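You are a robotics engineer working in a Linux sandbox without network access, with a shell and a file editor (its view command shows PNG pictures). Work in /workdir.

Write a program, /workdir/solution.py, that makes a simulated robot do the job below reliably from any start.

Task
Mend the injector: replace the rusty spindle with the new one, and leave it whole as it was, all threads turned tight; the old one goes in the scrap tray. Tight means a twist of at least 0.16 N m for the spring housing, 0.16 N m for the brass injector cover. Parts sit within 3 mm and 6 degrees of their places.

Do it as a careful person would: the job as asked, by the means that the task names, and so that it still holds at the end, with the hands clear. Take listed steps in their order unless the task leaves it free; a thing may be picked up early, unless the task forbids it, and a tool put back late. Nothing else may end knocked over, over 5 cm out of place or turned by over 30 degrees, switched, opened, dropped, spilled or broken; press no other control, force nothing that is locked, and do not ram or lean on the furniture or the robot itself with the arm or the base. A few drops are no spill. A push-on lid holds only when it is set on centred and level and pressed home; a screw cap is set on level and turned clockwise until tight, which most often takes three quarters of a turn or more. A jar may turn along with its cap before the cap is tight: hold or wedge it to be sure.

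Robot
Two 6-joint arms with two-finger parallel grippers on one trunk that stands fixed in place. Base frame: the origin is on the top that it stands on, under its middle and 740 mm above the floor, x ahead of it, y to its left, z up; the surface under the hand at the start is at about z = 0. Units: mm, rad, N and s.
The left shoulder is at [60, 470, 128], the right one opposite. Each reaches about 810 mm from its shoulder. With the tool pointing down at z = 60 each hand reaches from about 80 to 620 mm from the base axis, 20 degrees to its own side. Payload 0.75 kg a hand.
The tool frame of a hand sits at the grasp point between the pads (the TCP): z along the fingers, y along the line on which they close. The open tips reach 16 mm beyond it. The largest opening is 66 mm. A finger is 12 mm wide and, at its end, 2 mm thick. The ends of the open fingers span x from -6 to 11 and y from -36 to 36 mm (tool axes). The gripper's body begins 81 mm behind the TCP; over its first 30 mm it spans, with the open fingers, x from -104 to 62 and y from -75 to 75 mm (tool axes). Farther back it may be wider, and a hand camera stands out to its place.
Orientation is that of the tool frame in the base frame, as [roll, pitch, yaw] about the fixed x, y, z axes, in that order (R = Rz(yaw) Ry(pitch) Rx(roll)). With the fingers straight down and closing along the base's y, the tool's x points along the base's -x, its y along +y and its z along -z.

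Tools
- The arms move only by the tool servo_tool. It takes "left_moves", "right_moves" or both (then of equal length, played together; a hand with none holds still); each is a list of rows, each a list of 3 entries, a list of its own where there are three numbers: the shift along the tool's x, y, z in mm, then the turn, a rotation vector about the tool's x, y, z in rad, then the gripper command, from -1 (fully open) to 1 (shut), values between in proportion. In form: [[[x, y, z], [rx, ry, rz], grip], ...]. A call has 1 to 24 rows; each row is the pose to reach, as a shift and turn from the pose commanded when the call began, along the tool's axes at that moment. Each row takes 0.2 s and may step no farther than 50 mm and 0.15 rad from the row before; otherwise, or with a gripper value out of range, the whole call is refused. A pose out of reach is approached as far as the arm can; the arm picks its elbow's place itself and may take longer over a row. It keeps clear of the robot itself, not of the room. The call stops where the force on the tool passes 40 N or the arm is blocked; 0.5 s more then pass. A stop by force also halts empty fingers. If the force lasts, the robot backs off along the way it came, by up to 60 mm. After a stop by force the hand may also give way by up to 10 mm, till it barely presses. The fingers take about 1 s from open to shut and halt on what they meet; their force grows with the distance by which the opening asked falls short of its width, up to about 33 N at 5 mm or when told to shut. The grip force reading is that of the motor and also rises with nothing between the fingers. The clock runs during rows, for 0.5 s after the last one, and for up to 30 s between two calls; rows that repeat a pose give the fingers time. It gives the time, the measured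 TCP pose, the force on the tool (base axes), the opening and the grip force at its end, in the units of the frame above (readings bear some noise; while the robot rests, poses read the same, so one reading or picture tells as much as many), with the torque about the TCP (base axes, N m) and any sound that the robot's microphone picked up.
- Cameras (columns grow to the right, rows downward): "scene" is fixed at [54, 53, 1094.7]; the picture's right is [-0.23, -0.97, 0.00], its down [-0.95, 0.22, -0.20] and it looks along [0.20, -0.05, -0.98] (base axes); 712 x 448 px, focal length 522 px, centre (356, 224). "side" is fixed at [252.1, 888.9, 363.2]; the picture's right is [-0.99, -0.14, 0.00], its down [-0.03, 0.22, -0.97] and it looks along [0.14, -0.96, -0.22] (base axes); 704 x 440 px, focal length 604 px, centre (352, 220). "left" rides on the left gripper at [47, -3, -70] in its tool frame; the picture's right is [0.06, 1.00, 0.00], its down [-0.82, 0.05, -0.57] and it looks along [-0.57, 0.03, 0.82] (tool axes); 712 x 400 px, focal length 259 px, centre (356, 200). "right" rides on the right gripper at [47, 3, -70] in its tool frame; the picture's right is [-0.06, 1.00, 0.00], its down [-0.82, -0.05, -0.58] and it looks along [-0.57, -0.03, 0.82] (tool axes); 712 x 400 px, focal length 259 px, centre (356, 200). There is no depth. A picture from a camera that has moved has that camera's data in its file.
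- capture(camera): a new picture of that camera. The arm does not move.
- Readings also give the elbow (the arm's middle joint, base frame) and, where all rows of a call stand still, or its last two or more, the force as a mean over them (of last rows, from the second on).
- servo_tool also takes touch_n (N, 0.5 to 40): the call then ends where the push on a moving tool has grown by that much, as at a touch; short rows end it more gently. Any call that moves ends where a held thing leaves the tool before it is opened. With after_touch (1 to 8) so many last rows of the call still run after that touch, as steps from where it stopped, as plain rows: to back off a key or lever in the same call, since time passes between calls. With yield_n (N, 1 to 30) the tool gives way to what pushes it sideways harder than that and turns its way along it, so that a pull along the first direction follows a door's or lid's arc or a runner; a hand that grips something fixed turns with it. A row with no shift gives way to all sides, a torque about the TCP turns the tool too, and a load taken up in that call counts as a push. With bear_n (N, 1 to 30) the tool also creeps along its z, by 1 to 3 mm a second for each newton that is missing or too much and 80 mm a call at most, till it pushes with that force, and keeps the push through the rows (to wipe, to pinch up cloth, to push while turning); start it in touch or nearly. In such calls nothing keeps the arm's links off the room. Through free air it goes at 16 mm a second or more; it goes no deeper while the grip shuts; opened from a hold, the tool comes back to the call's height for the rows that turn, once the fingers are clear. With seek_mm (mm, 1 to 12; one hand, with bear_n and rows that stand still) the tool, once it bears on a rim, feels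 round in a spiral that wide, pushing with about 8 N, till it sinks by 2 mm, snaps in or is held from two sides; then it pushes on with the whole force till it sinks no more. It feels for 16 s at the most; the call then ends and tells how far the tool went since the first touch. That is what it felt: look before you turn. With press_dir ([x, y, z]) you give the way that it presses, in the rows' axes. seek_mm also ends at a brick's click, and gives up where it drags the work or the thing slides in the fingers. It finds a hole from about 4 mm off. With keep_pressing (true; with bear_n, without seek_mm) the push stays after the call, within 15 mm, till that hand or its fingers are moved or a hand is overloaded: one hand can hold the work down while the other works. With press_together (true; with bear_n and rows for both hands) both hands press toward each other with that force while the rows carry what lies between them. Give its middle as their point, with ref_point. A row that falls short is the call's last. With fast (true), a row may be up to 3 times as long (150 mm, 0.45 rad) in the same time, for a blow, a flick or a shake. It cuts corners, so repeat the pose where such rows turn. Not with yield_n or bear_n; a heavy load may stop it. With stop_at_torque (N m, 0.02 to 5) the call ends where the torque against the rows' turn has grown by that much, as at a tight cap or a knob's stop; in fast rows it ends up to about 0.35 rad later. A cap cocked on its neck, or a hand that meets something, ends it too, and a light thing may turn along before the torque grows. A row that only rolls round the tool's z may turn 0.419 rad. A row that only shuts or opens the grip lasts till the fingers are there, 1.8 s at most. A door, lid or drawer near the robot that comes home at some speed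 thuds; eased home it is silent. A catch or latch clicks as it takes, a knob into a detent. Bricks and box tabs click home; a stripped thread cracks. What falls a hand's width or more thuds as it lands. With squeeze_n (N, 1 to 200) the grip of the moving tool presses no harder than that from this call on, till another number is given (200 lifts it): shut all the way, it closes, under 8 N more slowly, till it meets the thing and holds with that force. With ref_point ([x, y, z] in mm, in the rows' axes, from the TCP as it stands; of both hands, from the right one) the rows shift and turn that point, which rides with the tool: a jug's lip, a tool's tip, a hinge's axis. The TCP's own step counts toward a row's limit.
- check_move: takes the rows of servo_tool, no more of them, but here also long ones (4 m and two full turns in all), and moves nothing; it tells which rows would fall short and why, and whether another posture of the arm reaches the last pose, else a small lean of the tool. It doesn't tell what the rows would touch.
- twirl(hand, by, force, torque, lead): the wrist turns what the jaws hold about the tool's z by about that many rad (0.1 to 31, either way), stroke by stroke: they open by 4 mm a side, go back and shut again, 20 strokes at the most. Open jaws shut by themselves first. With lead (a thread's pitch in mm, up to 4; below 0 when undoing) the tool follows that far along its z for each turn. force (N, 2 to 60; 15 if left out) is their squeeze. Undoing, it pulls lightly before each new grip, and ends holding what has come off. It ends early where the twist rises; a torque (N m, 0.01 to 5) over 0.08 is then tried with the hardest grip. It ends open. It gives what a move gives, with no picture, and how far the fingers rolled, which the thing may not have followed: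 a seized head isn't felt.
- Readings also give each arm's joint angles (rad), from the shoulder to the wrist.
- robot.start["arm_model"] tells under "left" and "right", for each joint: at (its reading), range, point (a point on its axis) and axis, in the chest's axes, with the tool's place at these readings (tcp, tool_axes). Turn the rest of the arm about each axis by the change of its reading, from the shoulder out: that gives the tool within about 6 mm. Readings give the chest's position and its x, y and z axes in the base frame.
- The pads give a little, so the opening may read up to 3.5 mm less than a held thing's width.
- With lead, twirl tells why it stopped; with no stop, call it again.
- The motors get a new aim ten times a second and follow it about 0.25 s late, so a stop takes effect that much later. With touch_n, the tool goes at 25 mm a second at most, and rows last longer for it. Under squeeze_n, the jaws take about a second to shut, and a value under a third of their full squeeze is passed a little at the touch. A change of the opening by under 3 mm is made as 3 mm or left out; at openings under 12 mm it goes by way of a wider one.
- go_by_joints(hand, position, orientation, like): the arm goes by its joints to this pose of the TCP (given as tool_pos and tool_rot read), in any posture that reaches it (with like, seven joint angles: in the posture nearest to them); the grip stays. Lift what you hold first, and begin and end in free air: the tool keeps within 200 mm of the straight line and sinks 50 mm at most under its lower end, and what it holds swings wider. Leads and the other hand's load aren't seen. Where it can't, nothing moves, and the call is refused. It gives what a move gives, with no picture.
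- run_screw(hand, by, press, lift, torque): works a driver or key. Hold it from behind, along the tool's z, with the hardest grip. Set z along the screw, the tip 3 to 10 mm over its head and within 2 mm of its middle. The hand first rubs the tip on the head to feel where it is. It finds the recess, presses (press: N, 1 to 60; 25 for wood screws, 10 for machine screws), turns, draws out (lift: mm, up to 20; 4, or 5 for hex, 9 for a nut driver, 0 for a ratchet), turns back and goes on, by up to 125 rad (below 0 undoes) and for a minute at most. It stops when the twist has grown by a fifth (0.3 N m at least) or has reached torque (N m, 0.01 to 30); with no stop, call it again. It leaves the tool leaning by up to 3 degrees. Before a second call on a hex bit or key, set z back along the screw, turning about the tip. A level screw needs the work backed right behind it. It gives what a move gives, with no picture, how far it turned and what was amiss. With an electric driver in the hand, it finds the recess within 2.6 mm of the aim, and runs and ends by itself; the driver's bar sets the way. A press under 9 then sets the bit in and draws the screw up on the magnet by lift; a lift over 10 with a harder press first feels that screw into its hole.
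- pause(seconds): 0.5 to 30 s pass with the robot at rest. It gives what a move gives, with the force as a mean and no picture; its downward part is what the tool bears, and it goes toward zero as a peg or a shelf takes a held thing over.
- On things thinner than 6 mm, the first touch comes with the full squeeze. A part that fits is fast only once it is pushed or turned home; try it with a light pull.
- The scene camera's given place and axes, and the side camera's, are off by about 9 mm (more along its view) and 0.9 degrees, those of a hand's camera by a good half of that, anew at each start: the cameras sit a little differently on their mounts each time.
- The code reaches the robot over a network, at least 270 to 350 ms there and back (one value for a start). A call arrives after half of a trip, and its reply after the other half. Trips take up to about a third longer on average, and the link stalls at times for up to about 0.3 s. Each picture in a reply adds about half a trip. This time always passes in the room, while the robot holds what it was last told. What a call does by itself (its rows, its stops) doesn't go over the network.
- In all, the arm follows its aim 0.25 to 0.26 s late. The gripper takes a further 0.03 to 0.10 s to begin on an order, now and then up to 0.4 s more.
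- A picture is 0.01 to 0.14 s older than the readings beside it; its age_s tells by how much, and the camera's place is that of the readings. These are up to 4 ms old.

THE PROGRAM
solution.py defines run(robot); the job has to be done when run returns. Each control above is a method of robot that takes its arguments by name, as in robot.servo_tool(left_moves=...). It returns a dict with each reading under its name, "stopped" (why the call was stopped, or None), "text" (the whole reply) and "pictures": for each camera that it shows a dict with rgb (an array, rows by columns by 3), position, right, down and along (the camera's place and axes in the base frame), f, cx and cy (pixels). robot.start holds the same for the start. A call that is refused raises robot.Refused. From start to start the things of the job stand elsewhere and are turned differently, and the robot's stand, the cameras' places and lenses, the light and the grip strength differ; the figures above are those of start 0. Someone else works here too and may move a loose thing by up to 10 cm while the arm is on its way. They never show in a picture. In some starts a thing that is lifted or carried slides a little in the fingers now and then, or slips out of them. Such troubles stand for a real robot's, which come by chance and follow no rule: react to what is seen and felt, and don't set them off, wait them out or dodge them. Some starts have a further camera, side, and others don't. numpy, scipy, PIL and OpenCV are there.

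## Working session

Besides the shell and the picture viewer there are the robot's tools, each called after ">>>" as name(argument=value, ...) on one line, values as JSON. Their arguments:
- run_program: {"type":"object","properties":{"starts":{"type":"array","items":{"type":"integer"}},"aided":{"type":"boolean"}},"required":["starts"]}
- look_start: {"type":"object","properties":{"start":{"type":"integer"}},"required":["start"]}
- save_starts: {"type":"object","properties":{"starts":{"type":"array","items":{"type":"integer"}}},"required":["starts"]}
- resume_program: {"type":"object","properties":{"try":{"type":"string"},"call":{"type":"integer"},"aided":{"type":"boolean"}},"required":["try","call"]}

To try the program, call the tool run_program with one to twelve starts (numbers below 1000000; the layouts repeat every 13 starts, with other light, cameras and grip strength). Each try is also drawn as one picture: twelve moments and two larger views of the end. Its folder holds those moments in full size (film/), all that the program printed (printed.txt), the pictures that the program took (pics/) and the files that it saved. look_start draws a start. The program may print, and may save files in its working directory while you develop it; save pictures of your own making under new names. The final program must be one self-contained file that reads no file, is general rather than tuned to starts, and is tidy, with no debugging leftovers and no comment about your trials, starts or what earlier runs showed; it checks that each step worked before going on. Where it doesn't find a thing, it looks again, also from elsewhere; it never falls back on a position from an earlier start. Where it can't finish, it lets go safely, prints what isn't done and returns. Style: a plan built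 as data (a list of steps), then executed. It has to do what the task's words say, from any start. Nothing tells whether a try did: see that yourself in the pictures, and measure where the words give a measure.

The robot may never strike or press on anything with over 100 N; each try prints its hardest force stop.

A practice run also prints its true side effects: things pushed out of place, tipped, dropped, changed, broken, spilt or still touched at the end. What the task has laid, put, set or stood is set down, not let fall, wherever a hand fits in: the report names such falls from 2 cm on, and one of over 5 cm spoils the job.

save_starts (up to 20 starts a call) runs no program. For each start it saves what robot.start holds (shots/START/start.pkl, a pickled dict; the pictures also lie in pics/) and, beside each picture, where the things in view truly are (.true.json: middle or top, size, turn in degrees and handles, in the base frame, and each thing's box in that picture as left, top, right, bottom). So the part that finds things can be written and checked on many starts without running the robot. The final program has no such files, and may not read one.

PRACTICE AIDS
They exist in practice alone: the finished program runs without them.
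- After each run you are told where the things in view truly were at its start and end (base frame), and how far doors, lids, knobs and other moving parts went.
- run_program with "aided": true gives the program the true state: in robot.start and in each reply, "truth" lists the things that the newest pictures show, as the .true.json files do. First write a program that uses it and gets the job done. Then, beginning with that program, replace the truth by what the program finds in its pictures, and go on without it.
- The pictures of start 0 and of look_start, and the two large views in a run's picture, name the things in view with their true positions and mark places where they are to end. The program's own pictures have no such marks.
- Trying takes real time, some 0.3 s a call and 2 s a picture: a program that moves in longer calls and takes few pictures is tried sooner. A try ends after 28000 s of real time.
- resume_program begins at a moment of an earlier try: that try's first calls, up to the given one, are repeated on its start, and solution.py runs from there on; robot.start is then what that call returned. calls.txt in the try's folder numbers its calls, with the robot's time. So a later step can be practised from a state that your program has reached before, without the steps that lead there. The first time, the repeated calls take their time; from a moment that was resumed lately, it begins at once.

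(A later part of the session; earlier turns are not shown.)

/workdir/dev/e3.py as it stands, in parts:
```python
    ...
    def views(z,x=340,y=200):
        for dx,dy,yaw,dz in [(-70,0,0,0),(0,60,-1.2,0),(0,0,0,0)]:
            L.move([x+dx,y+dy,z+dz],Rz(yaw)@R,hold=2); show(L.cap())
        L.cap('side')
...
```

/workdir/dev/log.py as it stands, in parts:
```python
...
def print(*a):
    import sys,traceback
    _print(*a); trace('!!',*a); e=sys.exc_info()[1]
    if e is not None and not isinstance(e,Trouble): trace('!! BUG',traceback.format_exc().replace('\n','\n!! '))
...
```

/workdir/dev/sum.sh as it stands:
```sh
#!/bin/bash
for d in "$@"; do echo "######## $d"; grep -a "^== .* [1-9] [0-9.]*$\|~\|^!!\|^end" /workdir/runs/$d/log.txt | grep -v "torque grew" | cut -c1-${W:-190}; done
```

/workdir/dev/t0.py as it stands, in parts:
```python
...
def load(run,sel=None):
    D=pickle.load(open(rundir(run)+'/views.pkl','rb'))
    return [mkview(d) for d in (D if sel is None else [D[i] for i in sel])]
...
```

```bash
cd /workdir; dev/sum.sh 033_start84 033_start50 033_start85 033_start67 033_start69; grep -an "" runs/033_start84/log.txt | sed -n '/unscrew the cover and set it aside 0/,/unscrew the spring housing and set it aside 0/p' | cut -c1-260
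```

```text
######## 033_start84
   ~moved 311.60 brass injector cover [241.0, 201.0, 119.0] -> [239.0, 202.0, 133.0] 2 tool [235.56 199.52 154.96]
   ~reply 314.30 stopped in row 7 (left hand): the held thing left the tool; the commanded pose is now the measured one ['stopped in row 7 (left hand): the held thing left the tool; the comm
!! Trouble in the step 'unscrew the cover and set it aside': the left arm was stopped: stopped in row 7 (left hand): the held thing left the tool; the commanded pose is now the measured one
== unscrew the cover and set it aside 1 314.30
   ~reply 409.90 stopped in row 6 (left hand): the force on the tool passed its limit at 47 N (the readings are from after the stop); the commanded pose is now the measured one ['stops so fa
!! Trouble in the step 'unscrew the cover and set it aside': the left arm was stopped: stopped in row 6 (left hand): the force on the tool passed its limit at 47 N (the readings are from aft
== unscrew the cover and set it aside 2 409.90
   ~reply 412.90 stopped in row 4 (left hand): the force on the tool passed its limit at 49 N (the readings are from after the stop); the commanded pose is now the measured one ['stops so fa
!! Trouble in the step 'unscrew the cover and set it aside': the left arm was stopped: stopped in row 4 (left hand): the force on the tool passed its limit at 49 N (the readings are from aft
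== unscrew the cover and set it aside 3 412.90
   ~reply 416.80 stopped in row 6 (left hand): the held thing left the tool; the commanded pose is now the measured one ['stops so far: 2, the hardest at 49 N', 'stopped in row 6 (left hand)
!! Trouble in the step 'unscrew the cover and set it aside': the left arm was stopped: stopped in row 6 (left hand): the held thing left the tool; the commanded pose is now the measured one
== unscrew the cover and set it aside 4 416.80
   ~moved 574.60 brass injector cover [240.0, 200.0, 119.0] -> [240.0, 202.0, 132.0] 1 tool [236.96 198.63 152.05]
   ~moved 700.60 spring housing [240.0, 200.0, 121.0] -> [239.0, 201.0, 136.0] 2 tool [236.47 198.55 145.97]
   ~moved 865.80 brass injector cover [338.0, 371.0, 40.0] -> [415.0, 424.0, 40.0] 0 tool [238.87 197.01 176.04]
   ~moved 948.90 rusty spindle [315.0, 51.0, 20.0] -> [312.0, 57.0, 14.0] 99 tool [304.4   59.59  38.06]
   ~reply 1156.10 stopped in row 6 (left hand): the force on the tool changed by as much as was asked; the commanded pose now lies on the row's line, as far along as the tool got ['stops so 
!! The injector is mended.
end 1747.90 763.87 cpu 101.34 MB 317
######## 033_start50
   ~moved 239.10 brass injector cover [240.0, 199.0, 119.0] -> [240.0, 200.0, 135.0] 1 tool [244.96 200.08 154.7 ]
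   ~moved 373.70 spring housing [240.0, 199.0, 121.0] -> [239.0, 201.0, 137.0] 1 tool [244.42 202.25 147.98]
   ~reply 537.90 stopped in row 8 (left hand): the force on the tool changed by as much as was asked; the commanded pose now lies on the row's line, as far along as the tool got ["stopped in
   ~moved 626.30 rusty spindle [330.0, -24.0, 20.0] -> [332.0, -16.0, 14.0] 99 tool [342.57   1.08  31.77]
!! Trouble in the step 'fit the new spindle': the hand has no room to place the new spindle
== fit the new spindle 1 710.10
   ~reply 821.10 stopped in row 8 (left hand): the force on the tool changed by as much as was asked; the commanded pose now lies on the row's line, as far along as the tool got ["stopped in
   ~reply 823.70 stopped in row 8 (left hand): the force on the tool changed by as much as was asked; the commanded pose now lies on the row's line, as far along as the tool got ["stopped in
!! The injector is mended.
end 1553.80 651.66 cpu 69.34 MB 337
######## 033_start85
   ~moved 216.70 brass injector cover [140.0, 200.0, 119.0] -> [140.0, 202.0, 133.0] 1 tool [140.23 202.64 149.21]
   ~moved 341.40 spring housing [139.0, 201.0, 121.0] -> [138.0, 203.0, 138.0] 2 tool [139.9  204.16 152.17]
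   ~moved 599.70 rusty spindle [231.0, -22.0, 20.0] -> [234.0, -19.0, 14.0] 98 tool [249.04  -3.3   34.26]
   ~moved 750.60 blue pressure spring [360.0, 457.0, 13.0] -> [415.0, 527.0, 13.0] 0 tool [366.94 463.21  45.07]
!! Trouble in the step 'fit the spring': the blue pressure spring is no longer there
== fit the spring 1 750.60
!! The injector is mended.
end 1483.50 636.89 cpu 63.74 MB 313
######## 033_start67
   ~moved 230.70 brass injector cover [139.0, 200.0, 119.0] -> [139.0, 201.0, 135.0] 2 tool [147.37 204.32 151.57]
   ~moved 355.50 spring housing [140.0, 200.0, 121.0] -> [139.0, 201.0, 137.0] 1 tool [147.2  203.56 147.08]
   ~moved 604.90 rusty spindle [232.0, -26.0, 20.0] -> [244.0, -26.0, 14.0] 98 tool [257.42  -5.54  36.6 ]
!! The injector is mended.
end 1379.80 611.16 cpu 57.15 MB 322
######## 033_start69
   ~moved 221.60 brass injector cover [141.0, 200.0, 119.0] -> [141.0, 201.0, 134.0] 1 tool [136.8  200.9  153.97]
   ~reply 240.80 stopped in row 7 (left hand): the force on the tool changed by as much as was asked; the commanded pose now lies on the row's line, as far along as the tool got ["stopped in
   ~moved 348.60 spring housing [140.0, 200.0, 121.0] -> [140.0, 202.0, 137.0] 1 tool [136.19 202.66 146.97]
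   ~moved 371.50 spring housing [359.0, -1.0, 36.0] -> [360.0, -2.0, 32.0] 0 tool [356.53  -0.2   44.97]
   ~moved 518.30 blue pressure spring [340.0, -80.0, 19.0] -> [342.0, -82.0, 13.0] 0 tool [337.29 -77.8   30.29]
   ~moved 618.80 rusty spindle [229.0, -19.0, 18.0] -> [234.0, -22.0, 14.0] 98 tool [245.54 -12.61  32.97]
!! The injector is mended.
end 1437.00 599.23 cpu 58.16 MB 318
71:== unscrew the cover and set it aside 0 213.50
72:   [view 33]
73:   [view 34]
74:   [view 35]
75:refit brass injector cover [237.76 197.75  74.15] [-0.2  -0.13  0.15] 0.75 680
76:notice leaflet 0.90 77
77:notice scrap tray 0.88 217
78:notice spindle block 0.85 48
79:notice new spindle 0.65 505
80:   [view 36]
81:refit brass injector cover [238.29 197.62  74.09] [ 0.53 -0.13 -0.06] 0.78 227
82:   [view 37]
83:refit brass injector cover [237.98 197.58  73.99] [-0.31 -0.04 -0.1 ] 0.74 207
84:closed brass injector cover 46.70 | true [  0.   0. 114.] tilt 0
85:stroke 2.99 None 0.04 [235.45 197.02 138.55]
86:closed brass injector cover 47.60 | true [  0.   0. 115.] tilt 0
87:stroke 5.98 None 0.04 [236.15 197.3  139.96]
88:closed brass injector cover 46.70 | true [  0.   0. 116.] tilt 0
89:stroke 8.96 None 0.08 [235.84 197.11 140.35]
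90:closed brass injector cover 47.10 | true [  0.   0. 116.] tilt 0
91:stroke 11.95 None 0.06 [236.05 197.3  140.56]
92:closed brass injector cover 47.60 | true [  0.   0. 117.] tilt 0
93:stroke 14.94 None 0.02 [236.24 197.32 140.72]
94:closed brass injector cover 46.70 | true [  0.   0. 118.] tilt 0
95:stroke 17.92 None 0.06 [236.45 197.5  140.94]
96:closed brass injector cover 47.60 | true [  0.   0. 119.] tilt 0
97:stroke 20.91 None 0.06 [236.94 198.31 141.73]
98:   ~moved 311.60 brass injector cover [241.0, 201.0, 119.0] -> [239.0, 202.0, 133.0] 2 tool [235.56 199.52 154.96]
99:pull [-1.38  1.22 13.23]
100:   ~reply 314.30 stopped in row 7 (left hand): the held thing left the tool; the commanded pose is now the measured one ['stopped in row 7 (left hand): the held thing left the tool; the commanded pose is now the measured one']
101:!! Trouble in the step 'unscrew the cover and set it aside': the left arm was stopped: stopped in row 7 (left hand): the held thing left the tool; the commanded pose is now the measured one
102:== unscrew the cover and set it aside 1 314.30
103:   [view 38]
104:   [view 39]
105:   [view 40]
106:   [view 41]
107:notice leaflet 0.86 128
108:notice scrap tray 0.81 321
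109:notice spindle block 0.79 241
110:notice new spindle 0.66 739
111:search brass injector cover [([323.0, 111.0, 39.0], 0.23, 0.22), ([317.0, 64.0, 28.0], 0.33, 0.25), ([238.0, 198.0, 119.0], 0.68, 0.65)]
112:knurl 0.09 0.01
113:   [view 42]
114:   [view 43]
115:   [view 44]
116:   [view 45]
117:search brass injector cover [([291.0, 24.0, 27.0], 0.54, 0.5), ([238.0, 198.0, 119.0], 0.73, 0.7), ([238.0, 198.0, 119.0], 0.73, 0.7)]
118:knurl 0.09 0.01
119:   [view 46]
120:   [view 47]
121:   [view 48]
122:refit brass injector cover [237.7  197.73  78.71] [ 0.06 -0.06 -0.01] 0.75 680
123:notice leaflet 0.89 80
124:notice scrap tray 0.87 215
125:notice spindle block 0.86 50
126:notice new spindle 0.66 535
127:   [view 49]
128:refit brass injector cover [238.11 197.69  78.67] [ 0.41 -0.04 -0.04] 0.78 227
129:   [view 50]
130:refit brass injector cover [238.05 197.64  78.54] [-0.05 -0.05 -0.13] 0.74 215
131:closed brass injector cover 47.40 | true [  0.   0. 119.] tilt 0
132:stroke 2.97 None 0.49 [220.77 190.2  137.58]
133:closed brass injector cover 47.40 | true [  0.   0. 119.] tilt 0
134:   ~reply 405.40 stopped in row 3 (left hand): the torque grew by the amount asked; the commanded pose is now the measured one ['stopped in row 3 (left hand): the torque grew by the amount asked; the commanded pose is now the measured one']
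135:stroke 3.47 stopped in row 3 (left hand): the torque grew by the amount asked; the commanded pose is now the measured one -0.05 [238.61 199.31 137.22]
136:pull [ 0.43 -0.16 11.5 ]
137:   ~reply 409.90 stopped in row 6 (left hand): the force on the tool passed its limit at 47 N (the readings are from after the stop); the commanded pose is now the measured one ['stops so far: 1, the hardest at 47 N', 'stopped in row 6 (left hand): the for
138:!! Trouble in the step 'unscrew the cover and set it aside': the left arm was stopped: stopped in row 6 (left hand): the force on the tool passed its limit at 47 N (the readings are from after the stop); the commanded pose is now the measured one
139:== unscrew the cover and set it aside 2 409.90
140:   ~reply 412.90 stopped in row 4 (left hand): the force on the tool passed its limit at 49 N (the readings are from after the stop); the commanded pose is now the measured one ['stops so far: 2, the hardest at 49 N', 'stopped in row 4 (left hand): the for
141:!! Trouble in the step 'unscrew the cover and set it aside': the left arm was stopped: stopped in row 4 (left hand): the force on the tool passed its limit at 49 N (the readings are from after the stop); the commanded pose is now the measured one
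142:== unscrew the cover and set it aside 3 412.90
143:   ~reply 416.80 stopped in row 6 (left hand): the held thing left the tool; the commanded pose is now the measured one ['stops so far: 2, the hardest at 49 N', 'stopped in row 6 (left hand): the held thing left the tool; the commanded pose is now the meas
144:!! Trouble in the step 'unscrew the cover and set it aside': the left arm was stopped: stopped in row 6 (left hand): the held thing left the tool; the commanded pose is now the measured one
145:== unscrew the cover and set it aside 4 416.80
146:   [view 51]
147:   [view 52]
148:   [view 53]
149:   [view 54]
150:notice leaflet 0.84 208
151:notice scrap tray 0.79 378
152:notice spindle block 0.80 370
153:notice new spindle 0.65 832
154:search brass injector cover [([321.0, 81.0, 27.0], 0.33, 0.29), ([321.0, 81.0, 27.0], 0.33, 0.31), ([238.0, 198.0, 119.0], 0.69, 0.66)]
155:knurl 0.06 0.01
156:   [view 55]
157:   [view 56]
158:   [view 57]
159:   [view 58]
160:search brass injector cover [([291.0, 24.0, 28.0], 0.53, 0.49), ([238.0, 198.0, 119.0], 0.72, 0.69), ([238.0, 198.0, 119.0], 0.72, 0.69)]
161:knurl 0.06 0.01
162:   [view 59]
163:   [view 60]
164:   [view 61]
165:refit brass injector cover [237.66 197.76  78.6 ] [-0.04 -0.01 -0.21] 0.77 681
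166:notice leaflet 0.90 79
167:notice scrap tray 0.88 217
168:notice spindle block 0.84 50
169:notice new spindle 0.63 526
170:   [view 62]
171:refit brass injector cover [237.93 197.82  78.51] [ 0.27  0.06 -0.09] 0.78 227
172:   [view 63]
173:refit brass injector cover [238.27 197.48  78.43] [ 0.34 -0.35 -0.09] 0.78 224
174:closed brass injector cover 47.10 | true [  0.   0. 119.] tilt 0
175:stroke 3.00 None 0.05 [236.82 197.31 140.93]
176:closed brass injector cover 47.40 | true [  0.   0. 119.] tilt 0
177:stroke 5.99 None 0.05 [237.43 198.   140.33]
178:closed brass injector cover 46.70 | true [  0.   1. 119.] tilt 0
179:stroke 8.98 None 0.02 [237.43 197.79 139.84]
180:closed brass injector cover 47.40 | true [  0.   0. 119.] tilt 0
181:stroke 11.97 None 0.01 [237.33 197.62 139.22]
182:closed brass injector cover 47.10 | true [  0.   0. 119.] tilt 0
183:stroke 14.97 None 0.04 [237.03 197.8  138.74]
184:closed brass injector cover 46.70 | true [  0.   1. 119.] tilt 1
185:stroke 17.96 None 0.01 [236.83 197.41 138.84]
186:closed brass injector cover 47.60 | true [  0.   0. 119.] tilt 0
187:stroke 20.95 None 0.01 [236.83 197.42 138.73]
188:   ~moved 574.60 brass injector cover [240.0, 200.0, 119.0] -> [240.0, 202.0, 132.0] 1 tool [236.96 198.63 152.05]
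189:pull [ 0.13  1.22 13.31]
190:   [view 64]
191:measure brass injector cover [-1.43  0.75 60.65] [-0.31 -0.07 -0.  ] [0.76, 0.76, 0.76, 0.76, 0.76, 0.76] 154
192:   [view 65]
193:measure brass injector cover [-1.55  0.79 60.71] [-0.03 -0.01  0.  ] [0.79, 0.79, 0.79, 0.79, 0.79, 0.79] 154
194:down brass injector cover [ 0.05 -0.27 -0.72] | true [ 98. 171.  40.] tilt 0
195:   [view 66]
196:refit brass injector cover [337.3  368.38  -0.12] [-0.28  0.39 -0.12] 0.72 227
197:== unscrew the spring housing and set it aside 0 600.10
```

```bash
cd /workdir; for r in 033_start84 033_start83; do echo "#### $r"; sed -n '/== tighten the spring housing 0/,$p' runs/$r/log.txt | grep -av "notice\|\[view" | cut -c1-170; done; ls runs/033_start84; cat runs/033_start84/printed.txt | head
```

```text
#### 033_start84
== tighten the spring housing 0 1351.80
refit spring housing [237.65 197.67  88.69] [-0.06 -0.01  0.29] 0.68 692
refit spring housing [237.98 197.78  88.68] [ 0.33  0.12 -0.01] 0.73 230
refit spring housing [238.06 197.71  88.69] [ 0.08 -0.07  0.01] 0.76 224
closed spring housing 35.20 | true [  0.   0. 121.] tilt 0
stroke 2.99 None -0.04 [235.63 196.13 135.16]
closed spring housing 35.20 | true [  0.   0. 120.] tilt 0
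stroke 5.98 None -0.04 [235.84 196.33 133.86]
closed spring housing 34.70 | true [  0.   0. 119.] tilt 0
stroke 8.96 None -0.06 [236.04 196.24 133.15]
closed spring housing 35.20 | true [  0.   0. 119.] tilt 0
stroke 11.95 None -0.01 [236.13 196.56 132.54]
closed spring housing 35.00 | true [  0.   0. 118.] tilt 0
stroke 14.94 None -0.08 [236.33 196.76 132.13]
closed spring housing 35.20 | true [  0.   0. 117.] tilt 0
stroke 17.92 None -0.06 [235.64 196.16 131.84]
closed spring housing 35.20 | true [  0.   0. 116.] tilt 0
   ~reply 1455.00 stopped in row 8 (left hand): the torque grew by the amount asked; the commanded pose is now the measured one ['stops so far: 2, the hardest at 49 N', '
stroke 18.92 stopped in row 8 (left hand): the torque grew by the amount asked; the commanded pose is now the measured one 0.31 [238.05 197.03 131.54]
closed spring housing 35.20 | true [  0.   0. 116.] tilt 0
snug -1.51 0.04 0.16
snug -1.50 0.05 0.29
snug -1.47 0.05 0.26
snug -1.45 0.05 0.20
snug -1.41 0.04 0.10
snug -1.39 0.04 0.12
snug -1.37 0.04 0.15
snug -1.35 0.05 0.27
snug -1.33 0.05 0.28
snug -1.30 0.05 0.26
snug -1.28 0.05 0.26
snug -1.25 0.05 0.29
snug -1.22 0.04 0.22
snug -1.21 0.06 0.26
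snug -1.19 0.06 0.33
stroke 19.92 None -0.39 [237.25 197.32 131.56]
refit spring housing [237.9  197.76  84.2 ] [-0.06 -0.12  0.2 ] 0.70 692
== fit the cover 0 1499.40
refit brass injector cover [414.29 420.01  -0.17] [-0.28  0.36 -1.23] 0.70 681
  way left 0.25 0.33 [-0.14  0.14  1.97  0.03  1.03 -0.43]
refit brass injector cover [414.29 420.42  -0.28] [-0.    0.41 -0.11] 0.80 227
refit brass injector cover [414.54 420.78  -0.41] [ 0.25  0.36 -0.13] 0.71 219
closed brass injector cover 47.10 | true [175. 224.  40.] tilt 0
measure brass injector cover [-1.33  0.48 62.5 ] [ 0.07 -0.3   0.  ] [0.69, 0.69, 0.69, 0.69, 0.69, 0.69] 155
bias brass injector cover [ 0.42 -0.03 -0.83] [-0.68 -0.27 -1.37]
measure brass injector cover [-1.49  0.43 63.29] [0.18 0.06 0.  ] [0.73, 0.73, 0.74, 0.73, 0.73, 0.73] 155
measure brass injector cover [-1.53  0.82 63.35] [-0.62  0.14 -0.  ] [0.66, 0.66, 0.66, 0.66, 0.67, 0.66] 155
measure brass injector cover [-1.56  0.91 63.33] [-0.08 -0.02 -0.  ] [0.69, 0.69, 0.69, 0.69, 0.7, 0.69] 155
aligned brass injector cover [-0.01 -0.   70.91] | true [  0.   2. 191.] tilt 1
  want 136.00 [ -0.46  -1.05 135.43]
  want 126.00 [ -0.84  -0.69 126.03]
  want 116.00 [  0.37  -0.7  117.13]
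  want 106.00 [  0.98   0.01 104.89]
  want 96.00 [-0.26 -1.26 95.82]
  want 86.00 [ 0.92 -1.51 86.21]
measure brass injector cover [-2.14  0.7  62.92] [ 0.38 -1.03  0.01] [0.74, 0.74, 0.74, 0.74, 0.74, 0.74] 155
inserted brass injector cover [ 0.12 -1.34  0.76] [-0.    0.03  1.  ] | true [  0.   2. 121.] tilt 2
refit brass injector cover [237.93 197.66  78.82] [-0.03 -0.21 -0.18] 0.73 681
== tighten the cover 0 1603.60
refit brass injector cover [237.78 197.66  78.76] [-0.15 -0.   -0.06] 0.75 680
refit brass injector cover [238.2  197.62  78.72] [ 0.42 -0.03 -0.04] 0.80 227
refit brass injector cover [237.98 197.57  78.56] [-0.22 -0.05 -0.16] 0.75 219
closed brass injector cover 46.70 | true [  0.   0. 119.] tilt 0
stroke 2.99 None -0.03 [237.3  197.54 139.6 ]
closed brass injector cover 47.40 | true [  0.   0. 118.] tilt 0
stroke 5.98 None -0.06 [237.61 197.83 138.71]
closed brass injector cover 47.40 | true [  0.   0. 117.] tilt 0
stroke 8.98 None -0.02 [237.42 197.6  137.94]
closed brass injector cover 46.70 | true [  0.   0. 117.] tilt 0
stroke 11.97 None -0.04 [236.92 197.21 137.64]
closed brass injector cover 47.60 | true [  0.   0. 116.] tilt 0
stroke 14.96 None -0.04 [237.51 197.61 137.33]
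closed brass injector cover 46.70 | true [  0.   0. 115.] tilt 0
stroke 17.95 None -0.05 [237.52 197.51 137.04]
closed brass injector cover 47.10 | true [  0.   0. 114.] tilt 0
   ~reply 1706.70 stopped in row 7 (left hand): the torque grew by the amount asked; the commanded pose is now the measured one ['stops so far: 2, the hardest at 49 N', '
stroke 18.95 stopped in row 7 (left hand): the torque grew by the amount asked; the commanded pose is now the measured one 0.25 [235.8  197.73 136.84]
closed brass injector cover 46.70 | true [  0.   0. 114.] tilt 0
snug -1.52 0.04 0.29
snug -1.50 0.05 0.30
snug -1.47 0.04 0.31
snug -1.44 0.04 0.29
snug -1.43 0.05 0.41
stroke 19.95 None -0.45 [236.61 197.12 136.84]
refit brass injector cover [237.71 197.7   74.15] [-0.25 -0.17  0.15] 0.75 681
== withdraw the hand 0 1739.70
!! The injector is mended.
end 1747.90 763.87 cpu 101.34 MB 317
#### 033_start83
== tighten the spring housing 0 974.30
refit spring housing [239.97 189.35  88.01] [ 0.21  0.05 -0.06] 0.71 694
refit spring housing [239.89 189.35  88.04] [-0.07  0.01  0.03] 0.72 231
refit spring housing [239.98 189.21  88.39] [ 0.09 -0.14  0.34] 0.68 220
closed spring housing 34.80 | true [  0.   0. 121.] tilt 0
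stroke 2.99 None -0.09 [239.58 190.08 135.6 ]
closed spring housing 35.20 | true [  0.   0. 120.] tilt 0
stroke 5.98 None -0.11 [239.96 190.06 134.14]
closed spring housing 34.60 | true [  0.   0. 119.] tilt 0
stroke 8.97 None -0.07 [239.72 189.49 133.41]
closed spring housing 35.20 | true [  0.   0. 119.] tilt 0
stroke 11.96 None -0.02 [239.52 189.69 132.49]
closed spring housing 35.10 | true [  0.   0. 118.] tilt 0
stroke 14.95 None -0.09 [239.68 189.72 132.22]
closed spring housing 34.80 | true [  0.   0. 117.] tilt 0
stroke 17.94 None -0.04 [239.47 189.72 131.6 ]
closed spring housing 35.20 | true [  0.   0. 116.] tilt 0
   ~reply 1076.50 stopped in row 7 (left hand): the torque grew by the amount asked; the commanded pose is now the measured one ['stopped in row 7 (left hand): the torque
stroke 18.94 stopped in row 7 (left hand): the torque grew by the amount asked; the commanded pose is now the measured one 0.30 [239.   189.71 131.46]
closed spring housing 35.20 | true [  0.   0. 116.] tilt 0
snug -1.52 0.04 0.13
snug -1.51 0.06 0.21
snug -1.48 0.06 0.27
snug -1.45 0.05 0.27
snug -1.43 0.06 0.27
snug -1.41 0.06 0.25
snug -1.37 0.05 0.17
snug -1.36 0.06 0.25
snug -1.33 0.06 0.26
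snug -1.30 0.05 0.12
snug -1.28 0.05 0.19
snug -1.24 0.04 0.05
snug -1.22 0.04 0.09
snug -1.20 0.05 0.06
snug -1.18 0.05 0.20
snug -1.16 0.06 0.21
snug -1.13 0.06 0.29
snug -1.12 0.07 0.41
stroke 19.94 None -0.50 [239.29 189.56 131.37]
refit spring housing [239.72 189.32  83.55] [-0.09 -0.32 -0.45] 0.71 693
== fit the cover 0 1124.50
refit brass injector cover [349.25 190.36  -0.07] [-0.18  0.15 -0.02] 0.73 682
  way left 0.25 0.22 [-0.77  0.27  1.79  0.11  1.12 -0.17]
refit brass injector cover [349.35 190.14  -0.07] [ 0.1  -0.22  0.  ] 0.77 227
refit brass injector cover [349.58 190.53   0.07] [0.24 0.39 0.14] 0.70 226
closed brass injector cover 47.10 | true [110.   5.  40.] tilt 0
measure brass injector cover [-0.53 -0.36 63.4 ] [ 0.13 -0.36  0.  ] [0.77, 0.77, 0.77, 0.77, 0.77, 0.77] 156
bias brass injector cover [-0.17  0.01  0.35] [-0.05  0.37  0.4 ]
measure brass injector cover [-0.51 -0.5  63.17] [ 0.04 -0.05  0.  ] [0.79, 0.79, 0.79, 0.79, 0.79, 0.79] 157
measure brass injector cover [-0.24 -0.17 62.86] [-0.37  0.22 -0.  ] [0.73, 0.73, 0.73, 0.72, 0.73, 0.72] 154
measure brass injector cover [-0.17 -0.01 62.86] [-0.09  0.01 -0.  ] [0.7, 0.7, 0.7, 0.7, 0.7, 0.7] 156
aligned brass injector cover [-0.66  0.11 73.23] | true [ -1.   2. 192.] tilt 1
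  want 136.00 [ -0.48   0.5  135.71]
  want 126.00 [  0.19   0.07 126.75]
  want 116.00 [ -0.21   1.15 116.4 ]
  want 106.00 [ -0.65   1.13 106.01]
  want 96.00 [-0.83  0.65 95.53]
  want 86.00 [-0.66 -0.32 86.45]
measure brass injector cover [-0.92  0.67 63.45] [-0.66  0.31 -0.  ] [0.76, 0.76, 0.76, 0.76, 0.76, 0.76] 155
inserted brass injector cover [-0.1  -0.47 -0.46] [-0.   -0.01  1.  ] | true [  0.   0. 119.] tilt 0
refit brass injector cover [239.96 189.33  78.61] [ 0.16 -0.3  -0.39] 0.77 683
== tighten the cover 0 1228.10
refit brass injector cover [239.94 189.44  78.7 ] [-0.02  0.11  0.09] 0.75 682
refit brass injector cover [239.76 189.28  78.67] [-0.19 -0.15 -0.03] 0.77 228
refit brass injector cover [239.96 189.32  78.73] [0.21 0.04 0.06] 0.72 221
closed brass injector cover 46.60 | true [  0.   0. 119.] tilt 0
stroke 2.99 None -0.04 [239.15 189.22 142.05]
closed brass injector cover 47.20 | true [  0.   0. 118.] tilt 0
stroke 5.98 None -0.08 [238.96 189.52 141.24]
closed brass injector cover 47.20 | true [  0.   0. 117.] tilt 0
stroke 8.96 None -0.03 [239.   189.19 140.49]
closed brass injector cover 46.60 | true [  0.   0. 117.] tilt 0
stroke 11.96 None -0.05 [239.02 189.46 140.3 ]
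closed brass injector cover 47.40 | true [  0.   0. 116.] tilt 0
stroke 14.94 None -0.04 [238.57 189.11 139.75]
closed brass injector cover 46.90 | true [  0.   0. 115.] tilt 0
stroke 17.94 None -0.04 [239.16 189.24 139.54]
closed brass injector cover 47.20 | true [  0.   0. 114.] tilt 0
   ~reply 1338.30 stopped in row 7 (left hand): the torque grew by the amount asked; the commanded pose is now the measured one ['stopped in row 7 (left hand): the torque
stroke 18.94 stopped in row 7 (left hand): the torque grew by the amount asked; the commanded pose is now the measured one 0.30 [239.54 189.56 139.57]
closed brass injector cover 46.60 | true [  0.   0. 114.] tilt 0
snug -1.53 0.06 0.32
snug -1.52 0.07 0.46
stroke 19.94 None -0.50 [239.61 189.79 139.51]
refit brass injector cover [239.96 189.4   74.25] [ 0.15 -0.23  0.25] 0.72 683
== withdraw the hand 0 1367.30
!! The injector is mended.
end 1376.00 584.94 cpu 55.28 MB 333
calls.txt
film
film.png
log.txt
pics
printed.txt
solution.py
views.pkl
Trouble in the step 'unscrew the cover and set it aside': the left arm was stopped: stopped in row 7 (left hand): the held thing left the tool; the commanded pose is now the measured one
Trouble in the step 'unscrew the cover and set it aside': the left arm was stopped: stopped in row 6 (left hand): the force on the tool passed its limit at 47 N (the readings are from after the stop); the commanded pose is now the measured one
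Trouble in the step 'unscrew the cover and set it aside': the left arm was stopped: stopped in row 4 (left hand): the force on the tool passed its limit at 49 N (the readings are from after the stop); the commanded pose is now the measured one
Trouble in the step 'unscrew the cover and set it aside': the left arm was stopped: stopped in row 6 (left hand): the held thing left the tool; the commanded pose is now the measured one
The injector is mended.
```

```bash
cd /workdir/dev; cat > t34.py <<'EOF'
import pickle,glob,os,numpy as np
for d in sorted(glob.glob('/workdir/runs/0[23]*')):
    if not os.path.exists(d+'/views.pkl'): continue
    D=pickle.load(open(d+'/views.pkl','rb'))
    if not isinstance(D[-1],dict) or 'tag' not in D[-1] or D[-1]['tag']!='tighten the cover': continue
    def val(tag,name,last=True):
        L=[v for v in D if v['tag']==tag and name in v['truth']]
        if not L: return None
        t=L[-1 if last else 0]['truth'][name]
        return t.get('turn',t.get('yaw')), t['centre'][2]
    print(os.path.basename(d),int(d.split('start')[1])%13,'cover',val('tighten the cover','brass injector cover',False),val('tighten the cover','brass injector cover'),'housing',val('unscrew the spring housing and set it aside','spring housing',False),val('tighten the spring housing','spring housing',False),val('tighten the spring housing','spring housing'))
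print(D[-1]['truth'])
EOF
python3 t34.py | cut -c1-400
```

```text
021_start10 10 cover (-64.0, 119.0) (-65.0, 114.0) housing (-90.0, 116.0) (-71.0, 121.0) (-73.0, 116.0)
021_start12 12 cover (-67.0, 119.0) (-68.0, 114.0) housing (-90.0, 116.0) (-65.0, 121.0) (-66.0, 116.0)
021_start13 0 cover (-60.0, 119.0) (-62.0, 114.0) housing (-90.0, 116.0) (-65.0, 121.0) (-66.0, 116.0)
021_start14 1 cover (-56.0, 119.0) (-57.0, 114.0) housing (-90.0, 116.0) (-72.0, 121.0) (-75.0, 116.0)
021_start16 3 cover (-65.0, 119.0) (-65.0, 114.0) housing (-90.0, 116.0) (-93.0, 121.0) (-93.0, 116.0)
021_start24 11 cover (-106.0, 119.0) (-108.0, 114.0) housing (-90.0, 116.0) (-62.0, 121.0) (-62.0, 116.0)
021_start4 4 cover (-57.0, 119.0) (-58.0, 114.0) housing (-90.0, 116.0) (-62.0, 121.0) (-121.0, 116.0)
022_start15 2 cover (-64.0, 119.0) (-63.0, 114.0) housing (-90.0, 116.0) (-62.0, 121.0) (-62.0, 116.0)
022_start17 4 cover (-57.0, 119.0) (-57.0, 114.0) housing (-90.0, 116.0) (-64.0, 121.0) (-64.0, 116.0)
022_start18 5 cover (-62.0, 119.0) (-63.0, 114.0) housing (-90.0, 116.0) (-47.0, 121.0) (-47.0, 116.0)
022_start19 6 cover (-59.0, 119.0) (-60.0, 114.0) housing (-90.0, 116.0) (-63.0, 121.0) (-65.0, 116.0)
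022_start20 7 cover (-55.0, 119.0) (-56.0, 114.0) housing (-90.0, 116.0) (-62.0, 121.0) (-63.0, 116.0)
022_start21 8 cover (-55.0, 119.0) (-56.0, 114.0) housing (-90.0, 116.0) (-58.0, 121.0) (-59.0, 116.0)
022_start22 9 cover (-60.0, 119.0) (-61.0, 114.0) housing (-90.0, 116.0) (-65.0, 121.0) (-66.0, 116.0)
022_start23 10 cover (-55.0, 119.0) (-57.0, 114.0) housing (-90.0, 116.0) (-73.0, 121.0) (-74.0, 116.0)
022_start6 6 cover (-50.0, 119.0) (-52.0, 114.0) housing (-90.0, 116.0) (-51.0, 121.0) (-52.0, 116.0)
023_start26 0 cover (-60.0, 119.0) (-61.0, 114.0) housing (-90.0, 116.0) (-65.0, 121.0) (-66.0, 116.0)
023_start27 1 cover (-99.0, 119.0) (-98.0, 114.0) housing (-90.0, 116.0) (-72.0, 121.0) (-74.0, 116.0)
023_start28 2 cover (-62.0, 119.0) (-61.0, 114.0) housing (-90.0, 116.0) (-63.0, 121.0) (-63.0, 116.0)
023_start30 4 cover (-54.0, 119.0) (-54.0, 114.0) housing (-90.0, 116.0) (-61.0, 121.0) (-62.0, 116.0)
023_start31 5 cover (-66.0, 119.0) (-66.0, 114.0) housing (-90.0, 116.0) (-63.0, 121.0) (-79.0, 116.0)
023_start32 6 cover (-59.0, 119.0) (-60.0, 114.0) housing (-90.0, 116.0) (-62.0, 121.0) (-63.0, 116.0)
023_start37 11 cover (-62.0, 119.0) (-63.0, 114.0) housing (-90.0, 116.0) (-34.0, 121.0) (-50.0, 116.0)
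024_start33 7 cover (-97.0, 119.0) (-99.0, 114.0) housing (-90.0, 116.0) (-88.0, 121.0) (-89.0, 116.0)
024_start35 9 cover (-67.0, 119.0) (-68.0, 114.0) housing (-90.0, 116.0) (-30.0, 121.0) (-31.0, 116.0)
025_start25 12 cover (-56.0, 119.0) (-57.0, 114.0) housing (-90.0, 116.0) (-58.0, 121.0) (-59.0, 116.0)
025_start29 3 cover (-66.0, 119.0) (-67.0, 114.0) housing (-90.0, 116.0) (-135.0, 121.0) (-135.0, 116.0)
025_start43 4 cover (-56.0, 119.0) (-58.0, 114.0) housing (-90.0, 116.0) (-62.0, 121.0) (-62.0, 116.0)
025_start44 5 cover (-64.0, 119.0) (-63.0, 114.0) housing (-90.0, 116.0) (-68.0, 121.0) (-67.0, 116.0)
025_start46 7 cover (-58.0, 119.0) (-58.0, 114.0) housing (-90.0, 116.0) (-58.0, 121.0) (-58.0, 116.0)
025_start47 8 cover (-67.0, 119.0) (-67.0, 114.0) housing (-90.0, 116.0) (-54.0, 121.0) (-55.0, 116.0)
025_start50 11 cover (-58.0, 119.0) (-59.0, 114.0) housing (-90.0, 116.0) (-59.0, 121.0) (-60.0, 116.0)
025_start51 12 cover (-68.0, 119.0) (-69.0, 114.0) housing (-90.0, 116.0) (-77.0, 121.0) (-77.0, 116.0)
026_start29 3 cover (-57.0, 119.0) (-59.0, 114.0) housing (-90.0, 116.0) (-121.0, 121.0) (-123.0, 116.0)
026_start45 6 cover (-57.0, 119.0) (-55.0, 114.0) housing (-90.0, 116.0) (-58.0, 121.0) (-60.0, 116.0)
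026_start48 9 cover (-57.0, 119.0) (-58.0, 114.0) housing (-90.0, 116.0) (-62.0, 121.0) (-63.0, 116.0)
026_start49 10 cover (-55.0, 119.0) (-114.0, 114.0) housing (-90.0, 116.0) (-58.0, 121.0) (-60.0, 116.0)
026_start50 11 cover (-59.0, 119.0) (-60.0, 114.0) housing (-90.0, 116.0) (-63.0, 121.0) (-63.0, 116.0)
026_start52 0 cover (-56.0, 119.0) (-58.0, 114.0) housing (-90.0, 116.0) (-63.0, 121.0) (-65.0, 116.0)
026_start53 1 cover (-58.0, 119.0) (-59.0, 114.0) housing (-90.0, 116.0) (-72.0, 121.0) (-74.0, 116.0)
026_start56 4 cover (-58.0, 119.0) (-58.0, 114.0) housing (-90.0, 116.0) (-99.0, 121.0) (-99.0, 116.0)
026_start58 6 cover (-59.0, 119.0) (-60.0, 114.0) housing (-90.0, 116.0) (-59.0, 121.0) (-75.0, 116.0)
027_start54 2 cover (108.0, 119.0) (108.0, 114.0) housing (-90.0, 116.0) (-31.0, 121.0) (-32.0, 116.0)
027_start60 8 cover (-51.0, 119.0) (-53.0, 114.0) housing (-90.0, 116.0) (-54.0, 121.0) (-56.0, 116.0)
027_start62 10 cover (-86.0, 119.0) (-88.0, 114.0) housing (-90.0, 116.0) (-71.0, 121.0) (-72.0, 116.0)
027_start64 12 cover (-57.0, 119.0) (-59.0, 114.0) housing (-90.0, 116.0) (-61.0, 121.0) (-63.0, 116.0)
029_start65 0 cover (-66.0, 119.0) (-68.0, 114.0) housing (-90.0, 116.0) (-66.0, 121.0) (-67.0, 116.0)
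029_start66 1 cover (-63.0, 119.0) (-73.0, 114.0) housing (-90.0, 116.0) (-59.0, 121.0) (-60.0, 116.0)
029_start68 3 cover (-109.0, 119.0) (-125.0, 114.0) housing (-90.0, 116.0) (-123.0, 121.0) (-119.0, 116.0)
029_start69 4 cover (-89.0, 119.0) (-90.0, 114.0) housing (-90.0, 116.0) (-57.0, 121.0) (-116.0, 116.0)
029_start70 5 cover (-67.0, 119.0) (-67.0, 114.0) housing (-90.0, 116.0) (-69.0, 121.0) (-69.0, 116.0)
029_start71 6 cover (-57.0, 119.0) (-58.0, 114.0) housing (-90.0, 116.0) (-59.0, 121.0) (-60.0, 116.0)
029_start72 7 cover (-57.0, 119.0) (-72.0, 114.0) housing (-90.0, 116.0) (-62.0, 121.0) (-63.0, 116.0)
029_start73 8 cover (-51.0, 119.0) (-53.0, 114.0) housing (-90.0, 116.0) (-52.0, 121.0) (-54.0, 116.0)
030_start74 9 cover (-60.0, 119.0) (-61.0, 114.0) housing (-90.0, 116.0) (-59.0, 121.0) (-60.0, 116.0)
030_start75 10 cover (-57.0, 119.0) (-58.0, 114.0) housing (-90.0, 116.0) (-58.0, 121.0) (-58.0, 116.0)
030_start76 11 cover (-63.0, 119.0) (-64.0, 114.0) housing (-90.0, 116.0) (-65.0, 121.0) (-66.0, 116.0)
030_start77 12 cover (-59.0, 119.0) (-60.0, 114.0) housing (-90.0, 116.0) (-70.0, 121.0) (-72.0, 116.0)
030_start78 0 cover (-61.0, 119.0) (-81.0, 114.0) housing (-90.0, 116.0) (-80.0, 121.0) (-81.0, 116.0)
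030_start79 1 cover (-59.0, 119.0) (-56.0, 114.0) housing (-90.0, 116.0) (-72.0, 121.0) (-74.0, 116.0)
030_start80 2 cover (-64.0, 119.0) (-65.0, 114.0) housing (-90.0, 116.0) (-63.0, 121.0) (-64.0, 116.0)
030_start81 3 cover (-140.0, 119.0) (-141.0, 114.0) housing (-90.0, 116.0) (-145.0, 121.0) (-145.0, 116.0)
030_start82 4 cover (-60.0, 119.0) (-60.0, 114.0) housing (-90.0, 116.0) (-58.0, 121.0) (-59.0, 116.0)
033_start50 11 cover (-61.0, 119.0) (-62.0, 114.0) housing (-90.0, 116.0) (-61.0, 121.0) (-61.0, 116.0)
033_start67 2 cover (-59.0, 119.0) (-60.0, 114.0) housing (-90.0, 116.0) (-59.0, 121.0) (-60.0, 116.0)
033_start69 4 cover (-60.0, 119.0) (-60.0, 114.0) housing (-90.0, 116.0) (-58.0, 121.0) (-58.0, 116.0)
033_start83 5 cover (-68.0, 119.0) (-66.0, 114.0) housing (-90.0, 116.0) (-63.0, 121.0) (-64.0, 116.0)
033_start84 6 cover (-7.0, 119.0) (-8.0, 114.0) housing (-90.0, 116.0) (-89.0, 121.0) (-90.0, 116.0)
033_start85 7 cover (-57.0, 119.0) (-73.0, 114.0) housing (-90.0, 116.0) (-59.0, 121.0) (-60.0, 116.0)
033_start86 8 cover (-56.0, 119.0) (-55.0, 114.0) housing (-90.0, 116.0) (-58.0, 121.0) (-59.0, 116.0)
033_start87 9 cover (-59.0, 119.0) (-75.0, 114.0) housing (-90.0, 116.0) (-59.0, 121.0) (-59.0, 116.0)
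033_start88 10 cover (-57.0, 119.0) (-58.0, 114.0) housing (-90.0, 116.0) (-80.0, 121.0) (-80.0, 116.0)
{'axis': array([190., 200.,   0.]), 'new spindle': {'name': 'new spindle', 'centre': [190.0, 200.0, 102.0], 'size': [20.0, 20.0, 75.0], 'yaw': 88.0, 'tilt': 0, 'foot_top_z': [64.0, 139.0]}, 'brass injector cover': {'name': 'brass injector cover', 'centre': [190.0, 200.0, 114.0], 'size': [48.0, 48.0, 80.0], 'yaw': -58.0, 'tilt': 0, 'foot_top_z': [74.0, 154.0]}, 'leaflet': {'name': 'leaflet', 'centr
```

```bash
cd /workdir/runs/033_start84; awk '$0 ~ /./' calls.txt | sed -n '1,3p' | cut -c1-200; grep -n " 3[89][0-9]\.\| 4[01][0-9]\." calls.txt | cut -c1-220 | head -40; ls pics | wc -l; ls pics | sed -n '1,10p'; ls film
```

```text
1 1.1 s servo_tool
2 3.0 s servo_tool
3 3.3 s capture
162:162 384.1 s servo_tool
163:163 385.4 s servo_tool
164:164 386.8 s servo_tool
165:165 387.2 s capture
166:166 389.6 s servo_tool
167:167 390.0 s capture
168:168 392.4 s servo_tool
169:169 394.1 s servo_tool
170:170 397.7 s servo_tool
171:171 399.2 s servo_tool
172:172 402.3 s servo_tool
173:173 403.9 s servo_tool
174:174 405.4 s servo_tool
175:175 407.8 s servo_tool
176:176 409.9 s servo_tool
177:177 411.3 s servo_tool
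178:178 412.9 s servo_tool
179:179 414.3 s servo_tool
180:180 416.8 s servo_tool
181:181 418.1 s servo_tool
182:182 419.7 s servo_tool
386
000_left.json
000_left.png
000_right.json
000_right.png
000_scene.json
000_scene.png
000_side.json
000_side.png
003_left.json
003_left.png
00_0s.png
01_53s.png
02_143s.png
03_206s.png
04_287s.png
05_405s.png
06_626s.png
07_866s.png
08_1071s.png
09_1256s.png
10_1550s.png
11_1748s.png
```

View /workdir/runs/033_start84/film/05_405s.png

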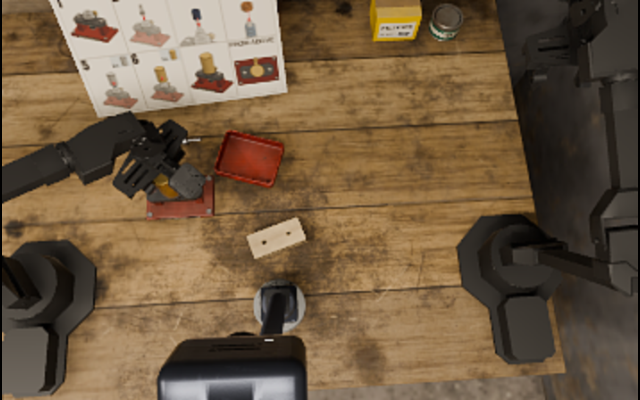

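```bash
cd /workdir/dev; cat show.py; python3 show.py 033_start84 37 46 49 50 62 63
```

```text
from t0 import *
ids=[int(a) for a in sys.argv[2:]]
V=load(sys.argv[1],ids)
sheet([label(whole(v),f'{i} {v.tag} {v.d["clock"]}') for i,v in zip(ids,V)],2 if len(V)<7 else 3)
```

View /workdir/m0.png

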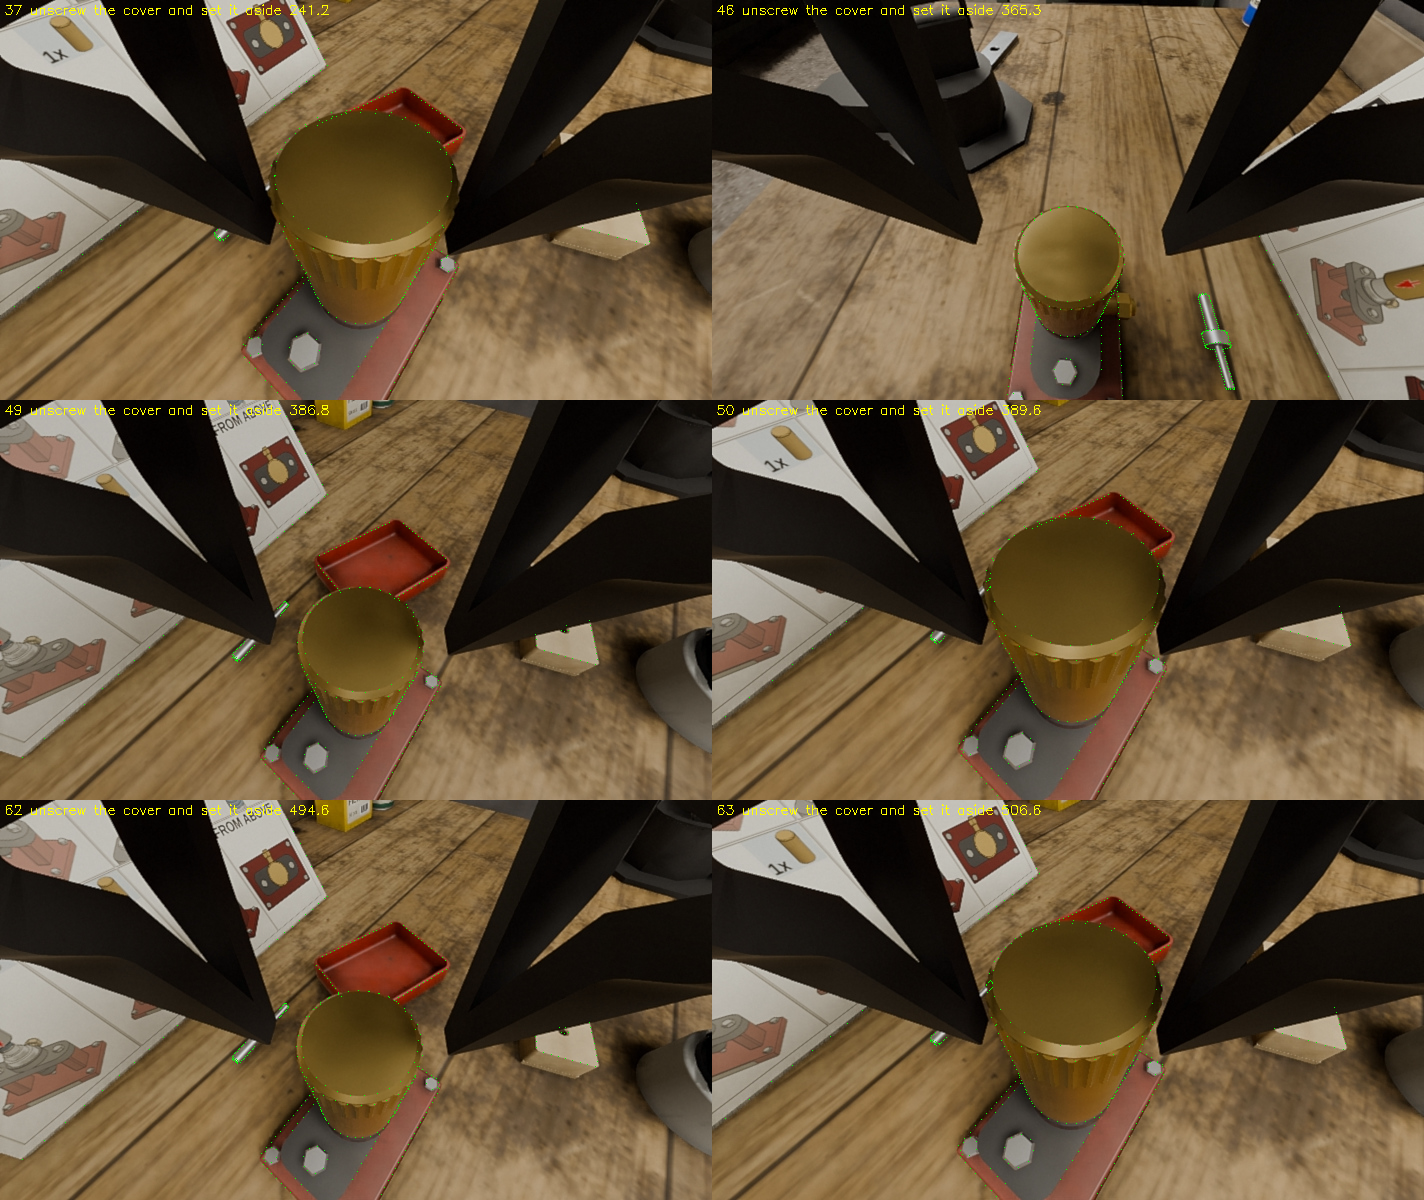

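```bash
cd /workdir; cat > solution.py <<'EOF'
import numpy as np
def show(tag,r):
    t=[x for x in r.get('truth',[]) if x['name']=='brass injector cover' and 'centre' in x]
    print(tag,r['clock'],r['left_tool_pos'],r['left_ft_force'],r['left_wrist_torque'],r['left_grip_width'],r['left_grip_force'],r['left_joint angles'][-1],(r['stopped'] or '')[:60],t and (t[0]['centre'],t[0]['yaw'],t[0]['tilt']))
def run(robot):
    show('start',robot.start)
    for k in range(10):
        r=robot.servo_tool(left_moves=[[[0,0,-1.5],[0,0,0],1],[[0,0,-3],[0,0,0],1]]); show('pull',r)
        if r['stopped']: break
EOF
```

```text
(no output)
```

>>> resume_program(try="033_start84", call=169, aided=true)

```text
start 84: the program ran to its end; ended at 407 s after 10 calls; force stops 0; side effects: inj cover is still touched; picture: runs/034_start84/film.png
truly, at the start (base frame, mm): new spindle middle [96.0, -139.0, 10.0], turned 114.0 degrees; brass injector cover middle [240.0, 200.0, 114.0], turned -90.0 degrees; scrap tray top [315.0, 52.0, 4.0], turned 72.0 degrees; leaflet middle [552.0, 183.0, 133.0], turned -85.0 degrees; scrap tray middle [315.0, 52.0, 14.0], turned 72.0 degrees
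truly, at the end (base frame, mm): new spindle middle [367.0, 192.0, 10.0], turned -168.0 degrees; brass injector cover middle [239.0, 201.0, 136.0], turned 32.0 degrees; scrap tray top [315.0, 52.0, 4.0], turned 72.0 degrees; scrap tray middle [315.0, 52.0, 14.0], turned 72.0 degrees; spindle block middle [136.0, 2.0, 15.0], turned -72.0 degrees; leaflet middle [552.0, 183.0, 133.0], turned -85.0 degrees
start 394.1 [241.6, 199.1, 139.8] [-0.2, 0.2, 7.0] [0.02, 0.08, 0.04] 47.4 30.0 -1.494  ([240.0, 200.0, 119.0], 32.0, 0)
pull 395.4 [241.6, 199.1, 139.8] [-0.4, 1.2, -1.2] [-0.25, -0.14, 0.01] 47.4 29.9 -1.494  ([240.0, 200.0, 119.0], 32.0, 0)
pull 396.7 [241.4, 199.4, 139.9] [-0.6, 0.1, -5.5] [-0.37, -0.22, -0.02] 47.4 30.4 -1.494  ([240.0, 200.0, 119.0], 32.0, 0)
pull 398.0 [241.3, 199.1, 142.2] [-0.4, 0.2, -8.1] [-0.46, -0.23, 0.02] 47.4 30.2 -1.494  ([240.0, 200.0, 121.0], 32.0, 0)
pull 399.2 [240.9, 200.0, 144.1] [0.4, -1.2, -7.3] [-0.33, -0.16, 0.0] 47.4 29.8 -1.492  ([239.0, 201.0, 123.0], 32.0, 1)
pull 400.5 [240.6, 200.2, 146.6] [-0.1, 0.6, -7.4] [-0.25, -0.12, 0.01] 47.4 29.8 -1.492  ([239.0, 202.0, 125.0], 32.0, 1)
pull 401.7 [240.7, 200.2, 148.9] [-1.4, 2.2, -6.9] [-0.22, -0.16, -0.02] 47.4 30.4 -1.492  ([239.0, 201.0, 128.0], 32.0, 1)
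pull 403.0 [240.9, 200.0, 151.0] [-0.1, 0.7, -8.5] [-0.24, -0.14, 0.0] 47.4 29.7 -1.492  ([239.0, 201.0, 130.0], 32.0, 1)
pull 404.3 [241.0, 200.0, 153.1] [-0.5, -0.5, -9.0] [-0.28, -0.18, 0.01] 47.4 30.2 -1.492  ([239.0, 201.0, 132.0], 32.0, 1)
pull 405.6 [241.0, 199.9, 154.8] [1.4, -1.7, -8.7] [-0.25, -0.12, 0.02] 47.4 30.4 -1.492  ([239.0, 201.0, 134.0], 32.0, 1)
pull 406.8 [241.3, 199.9, 157.4] [1.1, 0.5, -8.6] [-0.24, -0.17, 0.03] 47.4 30.3 -1.492  ([239.0, 201.0, 136.0], 32.0, 2)
```

```bash
cd /workdir; cat > solution.py <<'EOF'
import numpy as np
def show(tag,r):
    t=[x for x in r.get('truth',[]) if x['name']=='brass injector cover' and 'centre' in x]
    print(tag,r['clock'],r['left_tool_pos'],r['left_tool_rot'],r['left_ft_force'],r['left_wrist_torque'],r['left_grip_width'],r['left_grip_force'],r['left_joint angles'],(r['stopped'] or '')[:60],t and (t[0]['centre'],t[0]['yaw'],t[0]['tilt']))
def run(robot):
    show('start',robot.start)
    for k in range(10):
        r=robot.servo_tool(left_moves=[[[0,0,0],[0,0,-0.15],1],[[0,0,0],[0,0,-0.3],1]]); show('roll',r)
        if r['stopped']: break
EOF
```

```text
(no output)
```

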